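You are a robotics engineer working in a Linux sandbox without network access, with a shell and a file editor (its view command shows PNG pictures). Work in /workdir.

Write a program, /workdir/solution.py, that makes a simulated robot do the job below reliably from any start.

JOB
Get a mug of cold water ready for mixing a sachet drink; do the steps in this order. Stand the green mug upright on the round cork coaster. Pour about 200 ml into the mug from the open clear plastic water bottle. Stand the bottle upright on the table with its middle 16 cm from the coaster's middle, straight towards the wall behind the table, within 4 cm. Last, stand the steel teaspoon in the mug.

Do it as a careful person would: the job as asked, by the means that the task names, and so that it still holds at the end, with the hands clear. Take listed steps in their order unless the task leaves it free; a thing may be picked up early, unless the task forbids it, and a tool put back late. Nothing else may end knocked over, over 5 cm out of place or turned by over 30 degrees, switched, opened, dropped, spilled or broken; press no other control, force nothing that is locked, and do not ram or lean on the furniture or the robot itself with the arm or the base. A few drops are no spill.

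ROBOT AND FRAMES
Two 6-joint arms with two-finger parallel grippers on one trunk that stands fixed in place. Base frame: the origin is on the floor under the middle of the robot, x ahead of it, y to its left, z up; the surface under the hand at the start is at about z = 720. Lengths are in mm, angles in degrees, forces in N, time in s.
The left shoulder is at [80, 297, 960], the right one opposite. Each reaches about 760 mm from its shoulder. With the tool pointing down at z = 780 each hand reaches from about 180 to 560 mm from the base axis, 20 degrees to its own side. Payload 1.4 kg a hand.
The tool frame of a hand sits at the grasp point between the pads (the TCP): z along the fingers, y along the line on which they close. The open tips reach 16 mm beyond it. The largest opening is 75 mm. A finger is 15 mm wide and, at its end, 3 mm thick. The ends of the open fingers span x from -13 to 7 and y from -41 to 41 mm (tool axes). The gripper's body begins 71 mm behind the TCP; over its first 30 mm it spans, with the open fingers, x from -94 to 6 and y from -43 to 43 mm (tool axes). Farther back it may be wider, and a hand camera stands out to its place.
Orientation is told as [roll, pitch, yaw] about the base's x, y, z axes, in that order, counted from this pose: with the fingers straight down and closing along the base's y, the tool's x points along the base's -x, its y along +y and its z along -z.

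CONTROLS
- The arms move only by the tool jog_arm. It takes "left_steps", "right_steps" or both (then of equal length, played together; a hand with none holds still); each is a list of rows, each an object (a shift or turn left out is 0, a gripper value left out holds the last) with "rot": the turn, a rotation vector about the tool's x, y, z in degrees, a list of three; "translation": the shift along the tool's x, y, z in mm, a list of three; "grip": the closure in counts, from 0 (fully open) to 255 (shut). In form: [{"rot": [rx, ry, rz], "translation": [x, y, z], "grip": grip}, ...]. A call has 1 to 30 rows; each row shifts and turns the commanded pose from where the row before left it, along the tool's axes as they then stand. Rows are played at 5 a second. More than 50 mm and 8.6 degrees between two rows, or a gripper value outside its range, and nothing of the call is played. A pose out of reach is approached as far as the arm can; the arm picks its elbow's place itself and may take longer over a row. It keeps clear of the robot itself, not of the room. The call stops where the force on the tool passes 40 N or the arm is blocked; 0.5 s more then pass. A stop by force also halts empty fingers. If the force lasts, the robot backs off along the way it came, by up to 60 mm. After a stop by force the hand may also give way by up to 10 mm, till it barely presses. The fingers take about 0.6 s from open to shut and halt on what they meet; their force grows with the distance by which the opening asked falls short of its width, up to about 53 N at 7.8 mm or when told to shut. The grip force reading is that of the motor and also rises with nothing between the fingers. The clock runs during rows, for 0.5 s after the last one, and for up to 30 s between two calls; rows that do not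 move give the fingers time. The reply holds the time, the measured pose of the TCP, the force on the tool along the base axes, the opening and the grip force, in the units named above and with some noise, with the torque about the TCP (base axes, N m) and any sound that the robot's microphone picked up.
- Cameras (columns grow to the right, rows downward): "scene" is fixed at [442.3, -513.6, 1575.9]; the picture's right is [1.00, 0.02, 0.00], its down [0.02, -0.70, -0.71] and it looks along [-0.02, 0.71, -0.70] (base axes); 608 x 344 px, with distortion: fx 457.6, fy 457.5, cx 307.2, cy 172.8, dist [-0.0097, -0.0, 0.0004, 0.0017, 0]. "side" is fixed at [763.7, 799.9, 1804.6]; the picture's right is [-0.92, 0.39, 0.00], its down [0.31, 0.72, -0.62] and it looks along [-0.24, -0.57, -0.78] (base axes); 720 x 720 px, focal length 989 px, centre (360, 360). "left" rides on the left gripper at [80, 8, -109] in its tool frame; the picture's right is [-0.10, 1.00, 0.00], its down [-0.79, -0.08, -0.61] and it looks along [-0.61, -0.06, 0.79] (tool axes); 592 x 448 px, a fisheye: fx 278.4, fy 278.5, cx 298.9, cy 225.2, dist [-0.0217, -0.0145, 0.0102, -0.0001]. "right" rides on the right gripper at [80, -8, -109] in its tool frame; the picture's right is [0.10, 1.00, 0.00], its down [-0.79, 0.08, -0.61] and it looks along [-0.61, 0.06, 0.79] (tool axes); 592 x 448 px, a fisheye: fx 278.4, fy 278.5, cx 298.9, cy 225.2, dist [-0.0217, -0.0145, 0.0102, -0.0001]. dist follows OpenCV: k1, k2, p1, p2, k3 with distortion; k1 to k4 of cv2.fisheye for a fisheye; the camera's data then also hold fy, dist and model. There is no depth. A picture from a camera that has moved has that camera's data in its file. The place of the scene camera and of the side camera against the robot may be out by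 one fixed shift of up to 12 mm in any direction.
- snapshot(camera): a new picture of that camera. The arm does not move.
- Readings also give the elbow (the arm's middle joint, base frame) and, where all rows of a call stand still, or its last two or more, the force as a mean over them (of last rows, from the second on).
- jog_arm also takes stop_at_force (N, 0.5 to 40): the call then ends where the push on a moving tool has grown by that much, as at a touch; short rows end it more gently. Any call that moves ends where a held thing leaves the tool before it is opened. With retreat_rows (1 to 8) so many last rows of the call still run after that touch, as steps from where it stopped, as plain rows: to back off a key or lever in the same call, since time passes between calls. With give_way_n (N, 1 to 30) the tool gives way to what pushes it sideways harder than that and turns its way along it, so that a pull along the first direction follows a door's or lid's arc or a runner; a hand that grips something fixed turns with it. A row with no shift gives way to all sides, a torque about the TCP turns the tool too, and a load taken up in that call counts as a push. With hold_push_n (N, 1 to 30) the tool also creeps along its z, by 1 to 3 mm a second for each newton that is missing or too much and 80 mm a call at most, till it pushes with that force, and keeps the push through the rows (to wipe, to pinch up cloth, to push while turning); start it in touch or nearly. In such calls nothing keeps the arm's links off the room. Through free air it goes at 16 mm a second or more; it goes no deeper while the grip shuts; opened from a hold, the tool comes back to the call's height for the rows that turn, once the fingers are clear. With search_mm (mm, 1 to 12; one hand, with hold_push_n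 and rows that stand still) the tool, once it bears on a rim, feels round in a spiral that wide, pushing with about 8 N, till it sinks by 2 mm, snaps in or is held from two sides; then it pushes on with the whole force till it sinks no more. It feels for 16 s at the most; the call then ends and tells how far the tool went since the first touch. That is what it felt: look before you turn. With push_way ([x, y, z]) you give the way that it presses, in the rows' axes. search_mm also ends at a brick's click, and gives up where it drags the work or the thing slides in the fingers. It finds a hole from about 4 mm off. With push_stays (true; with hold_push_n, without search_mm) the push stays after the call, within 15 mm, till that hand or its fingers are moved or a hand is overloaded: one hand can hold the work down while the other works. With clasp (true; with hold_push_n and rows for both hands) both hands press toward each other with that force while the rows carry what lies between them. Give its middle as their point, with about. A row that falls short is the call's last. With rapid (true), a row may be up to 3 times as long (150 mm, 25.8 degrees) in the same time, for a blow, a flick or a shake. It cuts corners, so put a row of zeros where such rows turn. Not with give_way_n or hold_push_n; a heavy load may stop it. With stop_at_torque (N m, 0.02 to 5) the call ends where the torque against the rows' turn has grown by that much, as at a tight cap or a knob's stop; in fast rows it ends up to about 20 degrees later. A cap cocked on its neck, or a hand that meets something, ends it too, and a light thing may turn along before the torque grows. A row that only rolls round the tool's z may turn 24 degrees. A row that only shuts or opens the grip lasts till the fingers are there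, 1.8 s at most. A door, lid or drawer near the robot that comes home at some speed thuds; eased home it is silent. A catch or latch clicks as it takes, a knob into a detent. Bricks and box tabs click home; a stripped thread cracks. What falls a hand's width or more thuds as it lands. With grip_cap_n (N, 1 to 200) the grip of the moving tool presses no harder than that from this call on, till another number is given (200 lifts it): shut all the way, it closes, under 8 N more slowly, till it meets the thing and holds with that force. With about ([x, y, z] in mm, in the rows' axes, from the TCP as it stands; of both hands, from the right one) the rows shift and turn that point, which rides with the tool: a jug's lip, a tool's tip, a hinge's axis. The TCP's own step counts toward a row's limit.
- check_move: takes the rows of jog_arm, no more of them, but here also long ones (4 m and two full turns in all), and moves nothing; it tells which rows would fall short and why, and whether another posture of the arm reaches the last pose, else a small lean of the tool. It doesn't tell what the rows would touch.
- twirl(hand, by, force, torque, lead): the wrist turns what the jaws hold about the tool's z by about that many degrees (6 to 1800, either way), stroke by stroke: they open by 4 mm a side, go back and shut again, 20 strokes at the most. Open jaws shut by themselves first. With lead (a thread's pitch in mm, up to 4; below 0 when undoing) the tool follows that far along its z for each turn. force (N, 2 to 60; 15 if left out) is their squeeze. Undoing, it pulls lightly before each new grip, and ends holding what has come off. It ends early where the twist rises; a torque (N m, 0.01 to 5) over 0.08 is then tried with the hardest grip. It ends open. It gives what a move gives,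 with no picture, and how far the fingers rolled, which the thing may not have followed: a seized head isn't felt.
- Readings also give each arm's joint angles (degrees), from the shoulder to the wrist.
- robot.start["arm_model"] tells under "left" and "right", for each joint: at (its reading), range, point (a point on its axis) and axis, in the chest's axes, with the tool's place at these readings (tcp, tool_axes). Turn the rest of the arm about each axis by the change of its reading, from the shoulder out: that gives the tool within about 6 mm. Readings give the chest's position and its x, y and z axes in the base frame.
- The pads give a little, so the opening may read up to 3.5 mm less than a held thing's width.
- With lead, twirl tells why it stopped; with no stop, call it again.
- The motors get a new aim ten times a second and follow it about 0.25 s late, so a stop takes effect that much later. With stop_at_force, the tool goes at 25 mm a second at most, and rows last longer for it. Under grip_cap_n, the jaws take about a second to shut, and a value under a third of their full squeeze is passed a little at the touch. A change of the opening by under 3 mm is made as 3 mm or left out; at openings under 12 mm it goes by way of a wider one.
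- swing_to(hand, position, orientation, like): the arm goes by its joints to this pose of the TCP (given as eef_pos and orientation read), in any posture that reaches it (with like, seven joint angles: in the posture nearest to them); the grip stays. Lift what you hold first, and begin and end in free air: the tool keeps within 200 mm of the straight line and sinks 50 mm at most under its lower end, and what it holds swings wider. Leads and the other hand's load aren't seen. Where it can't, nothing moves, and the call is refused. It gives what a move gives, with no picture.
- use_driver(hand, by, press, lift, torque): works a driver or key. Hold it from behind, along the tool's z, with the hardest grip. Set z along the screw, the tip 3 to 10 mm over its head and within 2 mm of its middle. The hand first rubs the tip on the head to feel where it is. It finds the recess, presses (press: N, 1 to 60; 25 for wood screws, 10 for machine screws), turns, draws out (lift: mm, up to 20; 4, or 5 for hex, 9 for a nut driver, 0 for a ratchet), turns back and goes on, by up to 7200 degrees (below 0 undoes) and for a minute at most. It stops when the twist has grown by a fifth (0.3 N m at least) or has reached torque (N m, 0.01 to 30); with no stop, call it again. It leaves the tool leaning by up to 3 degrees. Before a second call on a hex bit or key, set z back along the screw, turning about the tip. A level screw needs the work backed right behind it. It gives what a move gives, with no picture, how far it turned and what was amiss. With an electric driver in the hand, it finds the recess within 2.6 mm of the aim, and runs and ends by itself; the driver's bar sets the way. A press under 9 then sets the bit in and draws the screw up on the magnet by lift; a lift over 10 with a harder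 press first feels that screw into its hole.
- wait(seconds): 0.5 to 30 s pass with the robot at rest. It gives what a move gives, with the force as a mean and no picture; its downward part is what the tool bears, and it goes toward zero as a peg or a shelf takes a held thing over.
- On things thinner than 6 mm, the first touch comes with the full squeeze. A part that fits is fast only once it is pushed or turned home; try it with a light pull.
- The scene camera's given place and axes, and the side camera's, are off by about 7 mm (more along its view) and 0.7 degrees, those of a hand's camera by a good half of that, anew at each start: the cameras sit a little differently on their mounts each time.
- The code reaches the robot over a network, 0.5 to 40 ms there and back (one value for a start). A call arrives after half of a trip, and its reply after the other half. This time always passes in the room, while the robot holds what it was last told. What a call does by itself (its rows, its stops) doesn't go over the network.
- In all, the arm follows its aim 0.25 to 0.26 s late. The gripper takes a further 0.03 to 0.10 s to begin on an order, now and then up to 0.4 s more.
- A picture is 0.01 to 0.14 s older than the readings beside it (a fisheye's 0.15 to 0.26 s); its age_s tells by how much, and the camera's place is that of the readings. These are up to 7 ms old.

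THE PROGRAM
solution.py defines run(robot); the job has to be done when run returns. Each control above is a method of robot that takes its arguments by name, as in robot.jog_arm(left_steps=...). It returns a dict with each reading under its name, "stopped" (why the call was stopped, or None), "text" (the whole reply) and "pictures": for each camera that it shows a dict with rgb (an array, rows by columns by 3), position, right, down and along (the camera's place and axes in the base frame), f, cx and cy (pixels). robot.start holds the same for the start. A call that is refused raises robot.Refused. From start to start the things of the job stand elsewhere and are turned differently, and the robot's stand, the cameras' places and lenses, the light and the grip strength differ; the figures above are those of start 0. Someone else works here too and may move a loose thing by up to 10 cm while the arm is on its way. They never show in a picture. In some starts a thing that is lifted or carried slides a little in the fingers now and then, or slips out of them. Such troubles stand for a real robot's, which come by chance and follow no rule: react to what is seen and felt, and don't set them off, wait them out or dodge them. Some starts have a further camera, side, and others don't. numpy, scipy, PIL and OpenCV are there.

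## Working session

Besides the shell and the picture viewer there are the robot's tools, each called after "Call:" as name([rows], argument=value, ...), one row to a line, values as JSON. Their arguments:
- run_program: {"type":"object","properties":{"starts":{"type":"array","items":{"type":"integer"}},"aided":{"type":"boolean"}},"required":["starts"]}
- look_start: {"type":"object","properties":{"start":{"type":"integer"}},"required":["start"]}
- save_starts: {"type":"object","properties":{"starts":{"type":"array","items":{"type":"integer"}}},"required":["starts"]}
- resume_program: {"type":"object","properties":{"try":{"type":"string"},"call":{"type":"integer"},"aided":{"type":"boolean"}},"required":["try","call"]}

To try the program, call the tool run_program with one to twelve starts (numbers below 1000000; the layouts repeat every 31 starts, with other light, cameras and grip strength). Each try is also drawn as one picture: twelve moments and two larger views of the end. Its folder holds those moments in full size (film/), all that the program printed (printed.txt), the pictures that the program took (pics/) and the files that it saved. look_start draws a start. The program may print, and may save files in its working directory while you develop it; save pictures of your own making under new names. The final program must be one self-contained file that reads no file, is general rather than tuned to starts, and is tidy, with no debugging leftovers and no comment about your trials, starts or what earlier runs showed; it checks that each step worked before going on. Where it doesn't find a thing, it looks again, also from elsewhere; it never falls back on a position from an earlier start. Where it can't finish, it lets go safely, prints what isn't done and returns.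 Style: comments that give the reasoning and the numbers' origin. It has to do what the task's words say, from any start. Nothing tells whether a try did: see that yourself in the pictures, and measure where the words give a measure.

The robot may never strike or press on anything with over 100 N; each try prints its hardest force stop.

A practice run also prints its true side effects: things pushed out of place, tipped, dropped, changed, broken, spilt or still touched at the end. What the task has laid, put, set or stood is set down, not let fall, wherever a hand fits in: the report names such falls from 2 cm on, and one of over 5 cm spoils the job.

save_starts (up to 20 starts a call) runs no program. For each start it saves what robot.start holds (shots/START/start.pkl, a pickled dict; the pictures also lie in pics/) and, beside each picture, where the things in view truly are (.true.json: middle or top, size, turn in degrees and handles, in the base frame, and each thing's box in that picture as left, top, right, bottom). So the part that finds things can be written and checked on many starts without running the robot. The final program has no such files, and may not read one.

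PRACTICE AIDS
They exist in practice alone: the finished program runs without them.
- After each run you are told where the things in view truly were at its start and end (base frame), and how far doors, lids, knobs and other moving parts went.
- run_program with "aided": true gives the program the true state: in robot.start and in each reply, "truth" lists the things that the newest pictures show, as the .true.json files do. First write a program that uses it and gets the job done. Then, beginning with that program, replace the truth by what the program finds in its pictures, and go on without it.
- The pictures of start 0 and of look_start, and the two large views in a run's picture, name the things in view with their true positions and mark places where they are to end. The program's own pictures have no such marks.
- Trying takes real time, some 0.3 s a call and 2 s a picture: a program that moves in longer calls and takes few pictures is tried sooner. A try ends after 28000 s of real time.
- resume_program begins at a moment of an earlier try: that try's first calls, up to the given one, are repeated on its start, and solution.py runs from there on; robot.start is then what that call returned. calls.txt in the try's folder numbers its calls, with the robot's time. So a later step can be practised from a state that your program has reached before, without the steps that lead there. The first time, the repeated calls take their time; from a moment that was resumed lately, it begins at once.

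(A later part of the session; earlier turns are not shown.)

```bash
cd /workdir/dev && cat parts/00_head* parts/10_kin* parts/20_cam* parts/30_arm*
```

```text
"""Get a mug of cold water ready for a sachet drink.

Lengths are in mm, angles in degrees, volumes in ml. A pose is a 4 x 4 matrix in the
base frame; most helpers also take whole arrays of poses.
"""
import collections
import contextlib
import functools
import itertools

import cv2
import numpy as np
from scipy import ndimage
from scipy.spatial.distance import cdist
from scipy.spatial.transform import Rotation

TABLE_Z = 720.0
WATER = 200.0          # asked for
BOTTLE_OFFSET = 160.0  # asked for: from the coaster towards the wall, which is straight ahead


class Trouble(Exception):
    """A step cannot be done, or did not work."""


def require(condition, complaint):
    if not condition:
        raise Trouble(complaint)


# --------------------------------------------------------------------------- poses

def shift(x=0.0, y=0.0, z=0.0):
    xyz = np.stack(np.broadcast_arrays(x, y, z), -1)
    pose = np.tile(np.eye(4), xyz.shape[:-1] + (1, 1))
    pose[..., :3, 3] = xyz
    return pose


def turn(axis, degrees):
    angle = np.radians(degrees)
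    i, j = {"x": (1, 2), "y": (2, 0), "z": (0, 1)}[axis]
    pose = np.tile(np.eye(4), np.shape(angle) + (1, 1))
    pose[..., i, i] = pose[..., j, j] = np.cos(angle)
    pose[..., j, i] = np.sin(angle)
    pose[..., i, j] = -np.sin(angle)
    return pose


def make_pose(position, rotation):
    pose = shift(*position)
    pose[:3, :3] = rotation.as_matrix()
    return pose


def apply(pose, points):
    """The points (n x 3) as one pose, or each of many, carries them."""
    return np.asarray(points, float) @ np.swapaxes(pose[..., :3, :3], -1, -2) + pose[..., None, :3, 3]


def turn_vector(pose):
    return Rotation.from_matrix(pose[..., :3, :3]).as_rotvec(degrees=True)


def straight(start, end, count=None):
    """Poses on the straight way from start (left out) to end; without a count, 10 mm or 3 degrees apart."""
    way = end[:3, 3] - start[:3, 3]
    spin = turn_vector(inv(start) @ end)
    count = count or int(max(norm(way) / 10, norm(spin) / 3)) + 1
    share = np.arange(1, count + 1)[:, None] / count
    poses = shift(*(start[:3, 3] + share * way).T)
    poses[:, :3, :3] = start[:3, :3] @ Rotation.from_rotvec(share * spin, degrees=True).as_matrix()
    return poses


def norm(vectors):
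    return np.linalg.norm(vectors, axis=-1)


def unit(vectors):
    return vectors / norm(vectors)[..., None]


def bearing(vector):
    return np.degrees(np.arctan2(vector[..., 1], vector[..., 0]))


def tilt_of(pose):
    return np.degrees(np.arccos(pose[2, 2].clip(-1, 1)))


def heading(degrees):
    angle = np.radians(degrees)
    return np.stack([np.cos(angle), np.sin(angle), 0 * angle], -1)


def grid(*ranges):
    """Every combination of the ranges, as one flat array for each."""
    return [axis.ravel().astype(float) for axis in np.meshgrid(*ranges, indexing="ij")]


inv = np.linalg.inv
UP = np.array([0.0, 0.0, 1.0])
DOWN = turn("y", 180)  # the tool at roll, pitch and yaw 0


# ---------------------------------------------------------------------- kinematics
# The lengths and limits are those of robot.start["arm_model"]. The right arm mirrors
# the left, so `side` (+1 left, -1 right) is all that tells them apart.

JOINTS = [0, 1, 3, 4, 5, 6]  # the third of the seven readings is not a real joint
LIMITS = np.array([[-148, 173], [-88, 118], [2, 175], [-88, 88], [2, 178], [-118, 118]], float)
UPPER_ARM, FOREARM, WRIST_DROP = 264.0, (245.0, 60.0), 74.0
WRIST_TO_TCP = (44.0, 0.0, 166.3)
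ELBOW_STRAIGHT = np.degrees(np.arctan2(FOREARM[1], FOREARM[0]))  # joint 3 at full stretch


def chain(side, q):
    """The frames of the six joints, then the tool's."""
    q = np.moveaxis(np.asarray(q, float), -1, 0)
    links = [shift(60, 300 * side, 960) @ turn("z", -side * q[0]),
             shift(x=20) @ turn("y", q[1]),
             shift(z=UPPER_ARM) @ turn("y", q[2] - 90),
             shift(FOREARM[0], 0, FOREARM[1]) @ turn("y", q[3] - 90),
             shift(z=-WRIST_DROP) @ turn("x", side * (q[4] - 90)),
             turn("z", side * q[5]),
             DOWN @ shift(*WRIST_TO_TCP)]
    return list(itertools.accumulate(links, np.matmul))


def forward(side, q):
    return chain(side, q)[-1]


def inverse(side, pose):
    """The joint angles for a tool pose, elbow up; NaN where it is out of reach."""
    wrist = (pose @ inv(shift(*WRIST_TO_TCP)))[..., :3, 3] - [60, 300 * side, 960]
    swivel = bearing(wrist)
    rest = turn("z", -swivel) @ pose @ DOWN  # = turn y, then x, then z
    pitch = np.arctan2(rest[..., 0, 2], rest[..., 2, 2])
    yaw = -np.degrees(np.arcsin(rest[..., 1, 2].clip(-1, 1)))
    roll = np.degrees(np.arctan2(rest[..., 1, 0], rest[..., 1, 1]))
    out = norm(wrist[..., :2]) - 20 + WRIST_DROP * np.sin(pitch)
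    up = wrist[..., 2] + WRIST_DROP * np.cos(pitch)
    a, b, c = UPPER_ARM, np.hypot(*FOREARM), np.hypot(out, up)
    with np.errstate(invalid="ignore"):
        elbow = 180 + ELBOW_STRAIGHT - np.degrees(np.arccos((a * a + b * b - c * c) / (2 * a * b)))
        shoulder = np.degrees(np.arctan2(out, up) - np.arccos((a * a + c * c - b * b) / (2 * a * c)))
    return np.stack([-side * swivel, shoulder, elbow, np.degrees(pitch) + 180 - shoulder - elbow,
                     90 + side * yaw, side * roll], -1)


def torques(side, q, masses):
    """What the masses, each (kg, index of its frame, place in that frame), put on each joint (N m)."""
    frames = chain(side, q)
    axes = [-side * frames[0][..., :3, 2]] + [frame[..., :3, 1] for frame in frames[1:4]]
    axes += [side * frames[4][..., :3, 0], side * frames[5][..., :3, 2]]
    total = np.zeros(np.shape(q))
    for mass, link, place in masses:
        centre = apply(frames[link], [place])[..., 0, :]
        for j in range(min(link, 5) + 1):
            moment = np.cross(centre - frames[j][..., :3, 3], [0, 0, -9.81e-3 * mass])
            total[..., j] += (moment * axes[j]).sum(-1)
    return total


# ------------------------------------------------------------------------- cameras

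LENS_RADIUS = 285    # pixels; the fisheye's picture fades out beyond
CAMERA_PITCH = 37.6  # between a hand's camera and its fingers

# A colour is told by log(R/G) and log(B/G), less those of the table's wood, which cancels
# a camera's cast. These are the factors of the two and a constant.
COLOURS = {"green": (-3.3, 0.0, -0.5), "cork": (5.0, 0.0, 0.0), "grey": (0.0, 4.0, -0.2),
           "yellow": (0.5, -1.0, 0.5), "blue": (-1.0, 1.0, -0.5)}


class View:
    """A picture of a hand's fisheye camera, and the posture that it was taken in."""

    def __init__(self, arm, picture):
        self.arm = arm
        self.joints, self.width, self.held = arm.bent_joints(), arm.width, arm.held
        self.rgb = picture["rgb"]
        self.focal = np.array([picture["f"], picture["fy"]])
        self.centre = np.array([picture["cx"], picture["cy"]])
        self.dist = np.r_[np.asarray(picture["dist"])[::-1], 1.0]
        self.stains = {}
        self.place()

    def place(self):
        """Sets the poses of the tool and the camera by the arm's calibration."""
        self.tool = self.arm.forward(self.joints + self.arm.offsets)
        self.pose = self.tool @ self.arm.mount
        self.eye = self.pose[:3, 3]

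    def pixels(self, points):
        local = (np.asarray(points, float) - self.eye) @ self.pose[:3, :3]
        across = norm(local[..., :2]) + 1e-9
        angle = np.arctan2(across, local[..., 2])
        scale = angle * np.polyval(self.dist, angle ** 2) / across
        return local[..., :2] * scale[..., None] * self.focal + self.centre

    def own_rays(self, pixels):
        """The directions of the pixels in the camera's axes."""
        flat = (np.asarray(pixels, float) - self.centre) / self.focal
        angle = radius = norm(flat) + 1e-9
        for _ in range(5):
            angle = radius / np.polyval(self.dist, angle ** 2)
        return np.concatenate([flat * (np.sin(angle) / radius)[..., None], np.cos(angle)[..., None]], -1)

    def on_level(self, pixels, z):
        """Where the pixels' rays come down to height z."""
        rays = self.own_rays(pixels) @ self.pose[:3, :3].T
        return self.eye + rays * ((z - self.eye[2]) / np.minimum(rays[..., 2:], -1e-3))

    def sample(self, image, points):
        """A float image's values where the points (rows by columns by 3) lie in the picture; NaN outside it."""
        return cv2.remap(image, self.pixels(points).astype(np.float32), None, cv2.INTER_LINEAR,
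                         borderValue=[np.nan] * 4)

    def logs(self):
        return np.log(cv2.GaussianBlur(self.rgb.astype(np.float32), (0, 0), 0.6) + 4)

    def tints(self):
        """log(R/G) and log(B/G) of each pixel, which shadows and brightness leave alone."""
        return self.logs[..., ::2] - self.logs[..., 1:2]

    def blind(self):
        """NaN for the pixels outside the lens's circle or taken up by the hand, 0 for the others."""
        hand = np.zeros(self.rgb.shape[:2], np.uint8)
        fingers = finger_points(self.width)
        palm = np.column_stack(grid([-94, 7], np.linspace(-64, 64, 5), [-68, -120]))
        for part in (fingers[fingers[:, 1] > 0], fingers[fingers[:, 1] < 0], palm):
            cv2.fillConvexPoly(hand, cv2.convexHull(self.pixels(apply(self.tool, part)).astype(np.int32)), 1)
        rows, columns = np.indices(hand.shape)
        outside = np.hypot(columns - self.centre[0], rows - self.centre[1]) > LENS_RADIUS
        return np.where(outside | ndimage.binary_dilation(hand, iterations=4), np.nan, 0).astype(np.float32)

    def stain(self, name, spread=0):
        """How strongly each pixel, or one within `spread` pixels of it, shows a stain, from 0 to 1."""
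        if (name, spread) not in self.stains:
            if name == "ink":  # much less red than its surroundings
                value = 2.5 * (cv2.GaussianBlur(self.logs[..., 0], (0, 0), 5) - self.logs[..., 0])
            elif name == "outline":  # any change from pixel to pixel
                value = 5 * np.hypot(*np.gradient(self.logs, axis=(0, 1))).mean(2)
            else:
                value = (self.tints - self.arm.wood) @ COLOURS[name][:2] + COLOURS[name][2]
            disc = cv2.getStructuringElement(cv2.MORPH_ELLIPSE, (2 * spread + 1,) * 2)
            self.stains[name, spread] = cv2.dilate(value.clip(0, 1).astype(np.float32), disc) + self.blind
        return self.stains[name, spread]

# ---------------------------------------------------------------------------- arms
# Three things part a commanded posture from the true one:
#   friction and load keep the motors short of their aim (seen in the readings);
#   links and gears bend under weight and have play (the same at every start);
#   each joint's zero is off by some degrees (found anew by `calibrate`).
# The constants were fitted to camera poses recovered from pictures in many postures.

LINK_MASSES = [(1.5, 1, (0, 0, 132)), (1.0, 2, (122, 0, 30)), (0.45, 3, (0, 0, -37)),
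               (0.35, 4, (0, 0, -20)), (0.6, 5, (0, 0, -80))]
BENDING = np.array([0.0, 0.05, 0.05, 0.38, 1.1, 0.0])          # degrees per N m of the arm's weight
LOAD_BENDING = np.array([0.0, 0.05, 0.05, 0.4, 0.6, 0.6])      # degrees per N m of a load
PLAY = np.array([0.10, 0.03, 0.03, 0.03, 0.03, 0.04])          # degrees, against the last motion
FRICTION = np.array([0.14, 0.55, 0.45, 0.30, 0.25, 0.26])      # degrees that a motor trails by
SOFTNESS = np.array([0.72, 0.72, 0.72, 5.7, 5.7, 5.7])         # degrees that a motor yields per N m
OPENING = 75.0


class Arm:
    """One arm, steered in true poses."""

    def __init__(self, robot, name):
        self.robot, self.name = robot, name
        self.side = 1 if name == "left" else -1
        self.reply = robot.start
        self.offsets = np.zeros(6)
        self.base = np.eye(4)      # how the arm truly sits on the trunk
        self.motion = np.zeros(6)  # the way each joint last went, -1 to 1
        self.trim = np.zeros(6)    # what the aim still needed beyond the model
        self.held = None           # the thing in the fingers
        self.in_hand = np.eye(4)   # its pose in the tool's frame
        self.borne = 0.0           # the share of its weight that the arm bears
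        self.jaws = None           # how the fingers take it
        self.retreat = None        # how the tool backs off from it; None once it has
        self.setbacks = 0          # since it was taken
        self.intended = []         # postures that the other arm has to leave room for
        self.aim = self.read_pose()
        picture = robot.start["pictures"][name]
        axes = Rotation.from_matrix(np.column_stack([picture[key] for key in ("right", "down", "along")]))
        self.mount = inv(self.aim) @ make_pose(picture["position"], axes)

    def read(self, key):
        return np.asarray(self.reply[f"{self.name}_{key}"], float)

    def read_pose(self):
        angles = Rotation.from_euler("xyz", self.read("orientation"), degrees=True)
        return make_pose(self.read("eef_pos"), angles) @ DOWN

    @property
    def load(self):
        if self.held is None:
            return []
        return [(self.borne * self.held.mass, 6, apply(self.in_hand, [self.held.middle])[0])]

    def held_balls(self):
        return () if self.held is None else self.held.balls_at(self.in_hand)

    def bending(self, q):
        return (BENDING * torques(self.side, q, LINK_MASSES)
                + LOAD_BENDING * torques(self.side, q, self.load))

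    def bent_joints(self):
        q = self.read("joint angles")[JOINTS]
        return q + self.bending(q) - PLAY * self.motion

    def forward(self, q):
        return self.base @ forward(self.side, q)

    def inverse(self, pose):
        return inverse(self.side, inv(self.base) @ pose)

    @property
    def joints(self):
        return self.bent_joints() + self.offsets

    @property
    def pose(self):
        return self.forward(self.joints)

    @property
    def width(self):
        return float(self.read("grip_width"))

    def holds(self):
        return self.jaws.narrowest < self.width < self.jaws.widest

    def call(self, rows, **options):
        try:
            self.reply = self.robot.jog_arm(**{f"{self.name}_steps": rows}, **options)
            stopped = self.reply["stopped"]
        except self.robot.Refused as refusal:
            stopped = refusal
        if stopped:
            self.aim, self.trim = self.read_pose(), np.zeros(6)
            raise Trouble(f"the {self.name} arm was stopped: {stopped}")
        require(self.held is None or self.holds(), f"the {self.name} hand has lost its hold")

    def move(self, path, speed=150.0, within=None):
        """Goes through closely spaced postures at about `speed` mm/s, and settles if told how closely."""
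        require((slack(self, path) > -9).all(), f"the {self.name} arm cannot reach that far")
        path = np.vstack([self.joints, path])
        poses = self.forward(path)
        # A degree counts as 5 mm, which keeps turning as far inside a row's limit as shifting.
        steps = np.maximum(norm(np.diff(poses[:, :3, 3], axis=0)),
                           5 * norm(turn_vector(inv(poses[:-1]) @ poses[1:])))
        along = np.r_[0, np.cumsum(steps + 1e-6)]
        count = int(along[-1] / (speed / 5) * 1.25) + 1
        marks = np.linspace(0, 1, count + 1)
        marks -= 0.25 * np.sin(2 * np.pi * marks) / (2 * np.pi)  # eases in and out
        postures = np.column_stack([np.interp(marks * along[-1], along, q) for q in path.T])
        for first in range(1, count + 1, 30):
            self.call([self.row_to(postures[i], postures[i] - postures[i - 1])
                       for i in range(first, min(first + 30, count + 1))])
        if within:
            self.settle(path[-1], within)

    def row_to(self, q, change):
        """The row that brings the true joints to q, with all that is known of the arm allowed for."""
        self.motion = (self.motion + change / 0.15).clip(-1, 1)
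        aim = forward(self.side, q - self.offsets - self.bending(q) + self.trim
                      + (FRICTION + PLAY) * self.motion - SOFTNESS * torques(self.side, q, self.load))
        step = inv(self.aim) @ aim
        # What is beyond a row's limit of 50 mm and 8.6 degrees is left to the next row.
        way, spin = np.array([step[:3, 3], turn_vector(step)]) / max(1, norm(step[:3, 3]) / 49, norm(turn_vector(step)) / 8.4)
        self.aim = self.aim @ make_pose(way, Rotation.from_rotvec(spin, degrees=True))
        return {"translation": way.tolist(), "rot": spin.tolist()}

    def settle(self, q, within=1.5):
        """Nudges the aim until the readings put the tool within so many mm of posture q."""
        goal = self.forward(q)
        for _ in range(5):
            miss = inv(goal) @ self.pose
            if max(norm(miss[:3, 3]), 3 * norm(turn_vector(miss))) < within:
                return
            error = q - self.joints
            self.trim = (self.trim + (0.7 * error).clip(-2, 2)).clip(-5, 5)
            self.call([self.row_to(q, 0 * error)])

    def bear(self, share, q):
        """Takes over or hands back the held thing's weight, with the aim kept on posture q."""
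        rows = []
        for self.borne in np.linspace(self.borne, share, 4)[1:]:
            self.trim = 0.5 * self.trim
            rows.append(self.row_to(q, 0 * q))
        self.call(rows)

    def line(self, pose):
        """The postures of the straight way from here to a pose."""
        return self.inverse(straight(self.pose, pose))

    def swing(self, q):
        """The postures from here to q with all joints turning evenly."""
        return np.linspace(self.joints, q, int(abs(q - self.joints).max() / 2) + 2)[1:]

    def grip(self, width, force=200):
        self.call([{"grip": int(round(255 * (1 - width / OPENING)))}], grip_cap_n=force)

    def wait(self, seconds):
        self.reply = self.robot.wait(seconds=seconds)

    def look(self):
        self.wait(0.5)  # a fisheye's picture is up to 0.26 s old, so the arm first comes to rest
        return View(self, self.robot.snapshot(camera=self.name)["pictures"][self.name])
```

```bash
cd /workdir/dev && cat parts/40_calib* parts/50_see* parts/55_water*
```

```text
# --------------------------------------------------------------------- calibration
# The survey postures turn every joint widely (which is what tells the joints' zeros
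# apart), show the whole work area many times over, and keep the fingers 8 cm above a
# standing bottle. PARK is out of the other arm's way.

PARK = np.array([-30, -20, 100, 70, 90, 0], float)
SURVEY = np.array([[-36, 0, 93, 69, 72, -44], [-29, 10, 61, 77, 74, -59], [-33, 30, 60, 73, 47, -75],
                   [-7, 34, 21, 79, 54, -72], [48, 13, 103, 8, 113, -52], [10, -10, 130, 7, 63, -106],
                   [75, 3, 65, 79, 122, -50], [49, 17, 76, 78, 119, 77], [24, -26, 137, 20, 123, 107],
                   [-23, -2, 98, 74, 65, 6], PARK], float)
AT_WORK = np.array([20, 40, 75, 65, 90, 0], float)  # the hand pointing down, just over the table
FINGERTIPS = np.array([[5.5, -39.3, 16.0], [5.5, 39.3, 16.0]])  # their corners nearest the camera


def find_hand(views):
    """What all of an arm's pictures share: the mask of the clear field, and the fingertips' pixels."""
    # The dark hand stays put while the bright room moves behind it.
    bright = np.percentile([view.rgb.max(2) for view in views], 65, axis=0).astype(np.float32)
    tips, limits = [], []
    for u, v in views[0].pixels(apply(views[0].tool, FINGERTIPS)).astype(int):
        window = cv2.resize(bright[v - 35:v + 45, u - 35:u + 35], None, fx=4, fy=4, interpolation=cv2.INTER_CUBIC)
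        limits.append((np.percentile(window, 3) + np.median(window)) / 2)
        parts, _ = ndimage.label(window < limits[-1])
        rows, columns = np.nonzero(parts == np.bincount(parts[-1], minlength=2)[1:].argmax() + 1)
        tips.append([u - 35.4 + columns[rows < rows.min() + 6].mean() / 4, v - 35.5 + rows.min() / 4])
    dark = ndimage.binary_opening(bright < 1.1 * max(limits), iterations=1)
    parts, _ = ndimage.label(dark)
    hand = ndimage.binary_fill_holes(parts == np.bincount(parts[-40:, 250:350].ravel(), minlength=2)[1:].argmax() + 1)
    rows, columns = np.indices(bright.shape)
    lens = np.hypot(columns - views[0].centre[0], rows - views[0].centre[1]) < LENS_RADIUS
    return lens & ~ndimage.binary_dilation(hand, iterations=4), np.array(tips)


def match_views(views):
    """Spots seen in two views: both views' indices and both rays, in the cameras' axes."""
    sift = cv2.SIFT_create(contrastThreshold=0.008, enable_precise_upscale=True)  # wood grain is faint
    spots = []
    for view in views:
        keys, looks = sift.detectAndCompute(cv2.cvtColor(view.rgb, cv2.COLOR_RGB2GRAY),
                                            view.arm.field.astype(np.uint8))
        spots.append((view.own_rays([key.pt for key in keys]), np.sqrt(looks / looks.sum(1, keepdims=True))))
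    found = []
    for i, j in itertools.combinations(range(len(views)), 2):
        distance = np.sqrt((2 - 2 * spots[i][1] @ spots[j][1].T).clip(0))
        partner = distance.argmin(1)
        best, second = np.partition(distance, 1, axis=1)[:, :2].T
        sure = (distance.argmin(0)[partner] == np.arange(len(partner))) & (best < 0.75 * second)
        a, b = spots[i][0][sure], spots[j][0][partner[sure]]
        if len(a) < 12:
            continue
        _, agree = cv2.findEssentialMat(a[:, :2] / a[:, 2:], b[:, :2] / b[:, 2:], np.eye(3),
                                        cv2.USAC_ACCURATE, 0.999, 0.004)
        if agree is not None and agree.sum() >= 12:
            keep = np.flatnonzero(agree)[:120]  # no one pair shall outvote the others
            found.append((np.full(len(keep), i), np.full(len(keep), j), a[keep], b[keep]))
    if len(found) < len(views):
        raise Trouble("the survey pictures have too little in common to calibrate the arms")
    return [np.concatenate(column) for column in zip(*found)]


def calibrate(arms, views):
    """Finds the joints' zeros, the arms' seats and the cameras' mounts that make all views agree.

    The two rays of a matched spot must meet, most of them on the table top, and the
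    fingertips must appear where they are.
    """
    groups = [[i for i, view in enumerate(views) if view.arm is arm] for arm in arms]
    tip_rays = []
    for arm, group in zip(arms, groups):
        arm.field, tips = find_hand([views[i] for i in group])
        tip_rays.append(views[group[0]].own_rays(tips))
    first, second, first_rays, second_rays = match_views(views)
    joints = np.array([view.joints for view in views])
    given_mounts = [arm.mount for arm in arms]
    count = len(first)

    def parts(k, x):
        """An arm's 17 unknowns as its joints' zeros, its camera's mount and its seat."""
        shoulder = shift(60, 300 * arms[k].side, 960)
        return (x[:6], shift(*x[6:9]) @ given_mounts[k] @ make_pose((0, 0, 0), Rotation.from_rotvec(x[9:12], degrees=True)),
                shift(*x[12:15]) @ shoulder @ turn("x", x[15]) @ turn("y", x[16]) @ inv(shoulder))

    def errors(x):
        """How far the rays miss each other, the table top and the fingertips (pixels); the hands' drift (mm)."""
        poses, tips, drifts = np.zeros((len(views), 4, 4)), [], []
        for k, (arm, own) in enumerate(zip(arms, x.reshape(2, -1))):
            offsets, mount, base = parts(k, own)
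            poses[groups[k]] = base @ forward(arm.side, joints[groups[k]] + offsets) @ mount
            tips.append((unit(apply(inv(mount), FINGERTIPS)) - tip_rays[k])[:, :2].ravel())
            drifts.append((base @ forward(arm.side, AT_WORK + offsets) - forward(arm.side, AT_WORK))[:3, 3])
        a = np.einsum("nij,nj->ni", poses[first, :3, :3], first_rays)
        b = np.einsum("nij,nj->ni", poses[second, :3, :3], second_rays)
        span = poses[first, :3, 3] - poses[second, :3, 3]
        apart = (np.cross(a, b) * span).sum(1) / np.hypot(norm(np.cross(a, span)), norm(np.cross(b, span)))
        a_down, b_down = np.maximum(-a[:, 2], 0.05), np.maximum(-b[:, 2], 0.05)
        a_far, b_far = (poses[first, 2, 3] - TABLE_Z) / a_down, (poses[second, 2, 3] - TABLE_Z) / b_down
        gap = (span + a * a_far[:, None] - b * b_far[:, None])[:, :2]
        off_table = (gap * unit(span[:, :2])).sum(1) / np.hypot(a_far / a_down, b_far / b_down)
        return np.concatenate([views[0].focal[0] * np.concatenate([apart, off_table, *tips]), *drifts])

    # How far each unknown may be expected to be out. The pictures cannot tell where the
    # whole scene lies; that comes from the hands being within about 7 mm of their readings.
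    spread = np.tile([0.5, 0.5, 0.8, 4, 3, 3, 5, 5, 5, 0.3, 0.3, 0.3, 30, 30, 30, 0.5, 0.5], 2)
    x = np.zeros(len(spread))
    # The tolerance shrinks, so that false matches and spots off the table drop out.
    for step, tolerance in enumerate([40, 20, 10, 5, 3, 2, 3, 2, 1.5, 1, 1, 0.7, 0.7, 0.7]):
        error = errors(x)
        slopes = np.column_stack([(errors(x + 1e-4 * d) - error) / 1e-4 for d in np.eye(len(x))])
        weights = 0.2 / (1 + (error / tolerance) ** 2) ** 2
        weights[count:2 * count] *= step >= 6
        weights[-14:-6] = 6 / (1 + (error[-14:-6] / max(tolerance, 4)) ** 2)
        weights[-6:] = 7 ** -2.0
        x -= np.linalg.solve((slopes.T * weights) @ slopes + np.diag(spread ** -2.0),
                             slopes.T @ (weights * error) + x / spread ** 2)
    left_over = np.median(abs(errors(x)[:count]))
    print(f"calibrated on {count} matches, {left_over:.2f} px left over")
    if left_over > 1.0:
        raise Trouble("the survey pictures do not agree with the arms' model")
    for k, (arm, own) in enumerate(zip(arms, x.reshape(2, -1))):
        arm.offsets, arm.mount, arm.base = parts(k, own)
    for view in views:
        view.place()


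def survey(arms):
    """Lifts both arms clear, photographs the table from all survey postures, and calibrates."""
    for arm in arms:
        # Straight up first, in case the hand starts low; tipping it keeps joint 4 in range.
        pose = arm.pose
        if pose[2, 3] < 1000:
            raised = shift(*pose[:2, 3], 1030) @ turn("y", -15) @ DOWN
            arm.move(arm.line(raised))
        arm.move(arm.swing(PARK))
    views = []
    for arm in arms:
        for posture in SURVEY:
            arm.move(arm.swing(posture))
            views.append(arm.look())
    calibrate(arms, views)
    return views


# -------------------------------------------------------------------------- things
# A thing is found by trying poses for it and seeing how well its marks then fall on the
# pictures. Marks are (stain, points, the way into the stain, two ways out of it).

FINE = 2.5     # the narrowest gap over which a contrast is taken
CLOSE = 250.0  # within this distance a pixel is under a millimetre wide
BLEED = {"green": 1.5}  # the pixels by which a bright background eats into a dark stain


def hoop(radius, z, half_span=180, count=16):
    """Points on a level circle, evenly to both sides of +x."""
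    return radius * heading(np.linspace(-half_span, half_span, 2 * count + 1)[1::2]) + z * UP


def edge(stain, points, outward):
    """Marks for where a stain ends."""
    return stain, *np.broadcast_arrays(points, -outward, outward, outward)


def stripe(stain, points, across):
    """Marks for a thin line of a stain."""
    return stain, *np.broadcast_arrays(points, 0, 2 * across, -2 * across)


def border(stain, points, outward):
    """Marks for a thin line of a stain that may go on to one side."""
    return stain, *np.broadcast_arrays(points, 0, 2 * outward, 2 * outward)


def flanks(radius, heights):
    """Points and normals on both sides of a cylinder seen from +x; a near eye grazes it at about 80 degrees."""
    angles, z = grid([-80, 80], heights)
    return radius * heading(angles) + np.outer(z, UP), heading(angles)


class Thing:
    """One of the job's things. Its frame has z up and its origin where it stands.

    facing: marks that look the same from all sides, given for an eye towards +x
    fixed: marks that turn with the thing
    close: what takes the place of `facing` from close by
    above: further marks of that kind that show only from above
    girth: the width of a thing that the fingers squeeze narrower
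    solids: upright cylinders (x, radius, height) that cover it where it stands
    clear: the clarity from which it counts as seen
    balls, corners: balls (x, y, z, radius) and points that cover it in a hand
    """

    def __init__(self, name, mass, solids, balls, corners, facing, fixed=(), close=(), above=(),
                 girth=None, clear=0.3):
        self.name, self.mass, self.girth, self.clear = name, mass, girth, clear
        self.solids = np.array(solids, float)
        self.facing, self.fixed, self.close, self.above = facing, fixed, close or facing, above
        self.balls = np.vstack([balls, np.pad(np.concatenate(corners), ((0, 0), (0, 1)))])
        self.middle = [0, 0, 0.4 * self.solids[0, 2]]
        self.pose = None

    @property
    def place(self):
        return self.pose[:3, 3]

    def balls_at(self, pose):
        return np.column_stack([apply(pose, self.balls[:, :3]), self.balls[:, 3]])

    def contrasts(self, view, poses, gap, turned=True):
        """For each pose, each mark's contrast over `gap` mm to both sides; NaN where it is not in sight.

        A gap wider than the finest also widens thin lines, so that a coarse search does not step over them.
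        """
        eye = np.einsum("nji,nj->ni", poses[:, :3, :3], view.eye - poses[:, :3, 3])
        distance = np.median(norm(eye - self.middle))
        facing = poses @ turn("z", bearing(eye))
        if view.held is self and self.girth:  # the pads give 1.5 mm of their own
            facing = facing * [1, (view.width + 1.5) / self.girth, 1, 1]
        from_above = np.median(unit(eye - self.solids[0, 2] * UP)[:, 2]) > 0.4
        groups = [(self.close if distance < CLOSE else self.facing, facing),
                  (self.above if from_above else (), facing), (self.fixed if turned else (), poses)]
        found, pixel = [], distance / view.focal[0]
        for marks, frames in groups:
            for stain, points, *ways in marks:
                spread = 0 if ways[0].any() else int(min((gap - FINE) / pixel, 12))
                points = points + ways[0] * BLEED.get(stain, 0) * pixel
                inside, *outside = (view.sample(view.stain(stain, spread), apply(frames, points + gap * way))
                                    for way in ways)
                found.append(inside - np.maximum(*outside))
        return np.concatenate(found, 1)

    def ranked(self, views, poses, gap, turned=True):
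        """The poses, those that suit the views best first."""
        scores = sum(np.nansum(self.contrasts(view, poses, gap, turned), 1) for view in views)
        return poses[np.argsort(-scores, kind="stable")]

    def clarity(self, views, pose):
        """The marks' mean contrast in the best sixth of the views; a view counts as showing half of them at least."""
        found = [self.contrasts(view, pose[None], 3.5) for view in views]
        means = sorted(np.nansum(marks) / max(np.isfinite(marks).sum(), marks.size / 2) for marks in found)
        return np.mean(means[-len(views) // 6:])

    def polish(self, views, pose, nudges):
        """Climbs to the best pose near this one; nudges(step) gives the changes that are allowed."""
        for step in (4.0, 2.0, 1.0, 0.5):
            for _ in range(8):
                last, pose = pose, self.ranked(views, pose @ nudges(step), FINE + 0.75 * (step - 0.5))[0]
                if np.array_equal(last, pose):
                    break
        return pose

    def search(self, views, xs, ys, level):
        """The best upright pose over this grid, and its clarity.

        From close by, a tall thing's size tells its distance, so its height is left free
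        too: that takes up the few millimetres by which the hand's own height is out.
        """
        poses = shift(*grid(xs, ys, [level]))
        nearest = min(norm(poses[:, :3, 3].mean(0) + self.middle - view.eye) for view in views)
        rises = [0, -1, 1] if nearest < CLOSE and self.solids[0, 2] > 50 and len(views) == 1 else [0]

        def nudges(step):
            x, y, z, yaw = step * np.array(grid([0, -1, 1], [0, -1, 1], rises, [0, -1, 1] if self.fixed else [0]))
            return shift(x, y, z) @ turn("z", yaw)

        poses = self.ranked(views, (poses[:, None] @ shift(z=5.0 * np.array(rises))).reshape(-1, 4, 4), 6.0, False)
        if self.fixed:
            poses = self.ranked(views, (poses[:60, None] @ turn("z", np.arange(0, 360, 4))).reshape(-1, 4, 4), 5.0)
        pose = self.polish(views, poses[0], nudges)
        return pose, self.clarity(views, pose)


# The sizes below were measured on pictures of the things.

MUG_HEIGHT, MUG_BORE, MUG_FLOOR = 95.0, 35.0, 5.0  # the bore is a radius
COASTER_HEIGHT = 6.0
BOTTLE_HEIGHT = 213.0


def make_mug():
    ear = np.array([[50, 0, 79], [62, 0, 75], [70, 0, 63], [71, 0, 50], [67, 0, 36], [59, 0, 23], [50, 0, 16]], float)
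    return Thing("mug", 0.34, [(0, 39, 95), (58, 19, 85)],
                 [(0, 0, 48, 39), (58, 0, 35, 19), (58, 0, 65, 19)], [hoop(39, 0, count=10), hoop(39, 95, count=10)],
                 facing=[edge("green", *flanks(39.3, np.arange(12, 90, 10))),
                         edge("green", hoop(38, 95.3, 70, 10), unit(hoop(-0.7, 1, 70, 10))),
                         edge("green", hoop(38, 1.5, 60, 6), unit(hoop(1, -1, 60, 6)))],
                 fixed=[stripe("green", ear, 1.6 * unit(ear - [42, 0, 50])), stripe("green", ear, 1.6 * heading(90))],
                 above=[edge("grey", hoop(38, 95, count=18), hoop(1, 0, count=18))])


def make_coaster():
    return Thing("coaster", 0.01, [(0, 50, 6)], [(0, 0, 3, 3)], [hoop(50, 0)],
                 facing=[edge("cork", hoop(50, 4, count=24), hoop(1, 0, count=24))], clear=0.18)


def make_bottle():
    # The label (65 to 113 mm) has a navy line along both edges; the neck has a yellow ring.
    # From afar the label shows against the table. From close by the wall is behind it, but
    # the lines are sharp.
    ring = stripe("yellow", hoop(15, 201, 80, 12), UP)
    lines = [stripe("ink", hoop(32, 112.5, 65, 12), 0.7 * UP), border("ink", hoop(32, 66.5, 65, 4), -UP),
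             border("blue", hoop(32, 66.5, 65, 8), -UP), stripe("outline", *flanks(32, np.arange(20, 112, 10)))]
    return Thing("bottle", 0.4, [(0, 32, 145), (0, 24, 175), (0, 16, 213)],
                 [(0, 0, z, 32) for z in (32, 55, 80, 105, 128)] + [(0, 0, 155, 24), (0, 0, 178, 16), (0, 0, 199, 16)],
                 [hoop(31, 0, count=10), hoop(13, 213, count=6)],
                 facing=[ring, edge("grey", *flanks(31, np.arange(68, 112, 5))), stripe("ink", hoop(32, 112.5, 55, 4), UP),
                         border("ink", hoop(32, 66.5, 55, 4), -UP), border("blue", hoop(32, 66.5, 55, 4), -UP)],
                 close=[ring, *lines], girth=64, clear=0.25)


def make_spoon():
    # The origin is under the bowl's middle. The handle falls from the neck to the table.
    bowl = hoop(1, 0)
    handle = np.column_stack([np.linspace(-32, -112, 17), np.zeros(17), np.linspace(12, -1, 17).clip(1.5)])
    return Thing("spoon", 0.02, [(0, 22, 14), (-45, 22, 13), (-92, 25, 6)],
                 [(0, 0, 10, 10), (-40, 0, 10, 4)], [hoop(1, 10, count=8) * [23, 15, 1], [(-117, 0, 1)]],
                 facing=[edge("grey", hoop(17, 9, count=8), hoop(1, 0, count=8))],
                 fixed=[edge("grey", bowl * [22, 14, 0] + 10 * UP, bowl), stripe("grey", handle, 1.3 * heading(90)),
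                        edge("grey", np.tile([-117, 0, 1.5], (2, 1)), heading(180))], clear=0.55)


def learn_wood(arm, views):
    """Takes the table's tints as this arm's camera sees them."""
    table = np.column_stack(grid(np.arange(330, 700, 10), np.arange(-350, 350, 10), [TABLE_Z]))
    arm.wood = np.nanmedian([view.sample(view.tints + view.blind[..., None], table[None])[0] for view in views if view.arm is arm], (0, 1))


def is_bare(views, points):
    """Tells for points at the table's height whether most views show plain wood there."""
    strays = np.array([norm(view.sample(view.tints + view.blind[..., None], points) - view.arm.wood) for view in views])
    return (strays < 0.15).sum(0) > 2 * (strays >= 0.15).sum(0)


# --------------------------------------------------------------------------- water
# Water may look darker or brighter than the mug's white wall, but it is always bluer:
# log(B/R) steps up by 0.1 to 0.2 at the waterline, and by half that at most at a shadow.

WALL_HEIGHTS = np.arange(0, MUG_HEIGHT, 0.5)


def wall_blueness(view, place):
    """log(B/R) of the mug's far inner wall at each height; the median passes over the jet and the bottle's neck."""
    around = heading(bearing(place - view.eye) + np.arange(-75, 76, 2.5))
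    rays = place + MUG_BORE * around + WALL_HEIGHTS[:, None, None] * UP - view.eye
    eye = view.eye - place - MUG_HEIGHT * UP
    entries = eye - rays * eye[2] / rays[..., 2:]  # where the rays pass the mouth
    blueness = view.sample(view.tints[..., 1] - view.tints[..., 0] + view.blind, view.eye + rays)
    seen = np.isfinite(blueness) & ((entries @ eye < 0) | (norm(entries) < MUG_BORE - 2.5))
    return np.array([np.median(row[shown]) if shown.sum() > 8 else np.nan for row, shown in zip(blueness, seen)])


def water_shown(blueness):
    """The water under the strongest step in blueness; 0 if there is no such step."""
    ramp = np.sin(np.linspace(0, 2 * np.pi, 37))  # reaches 9 mm each way, for the cameras blur colours
    steps = np.nan_to_num(np.correlate(blueness, 2 * ramp / abs(ramp).sum(), "valid"))
    level = WALL_HEIGHTS[len(ramp) // 2 + steps.argmax()]
    print("   step", level, steps.max().round(3))  #DBG
    return np.pi * MUG_BORE ** 2 * (level - MUG_FLOOR) / 1000 if steps.max() > 0.055 else 0.0
```

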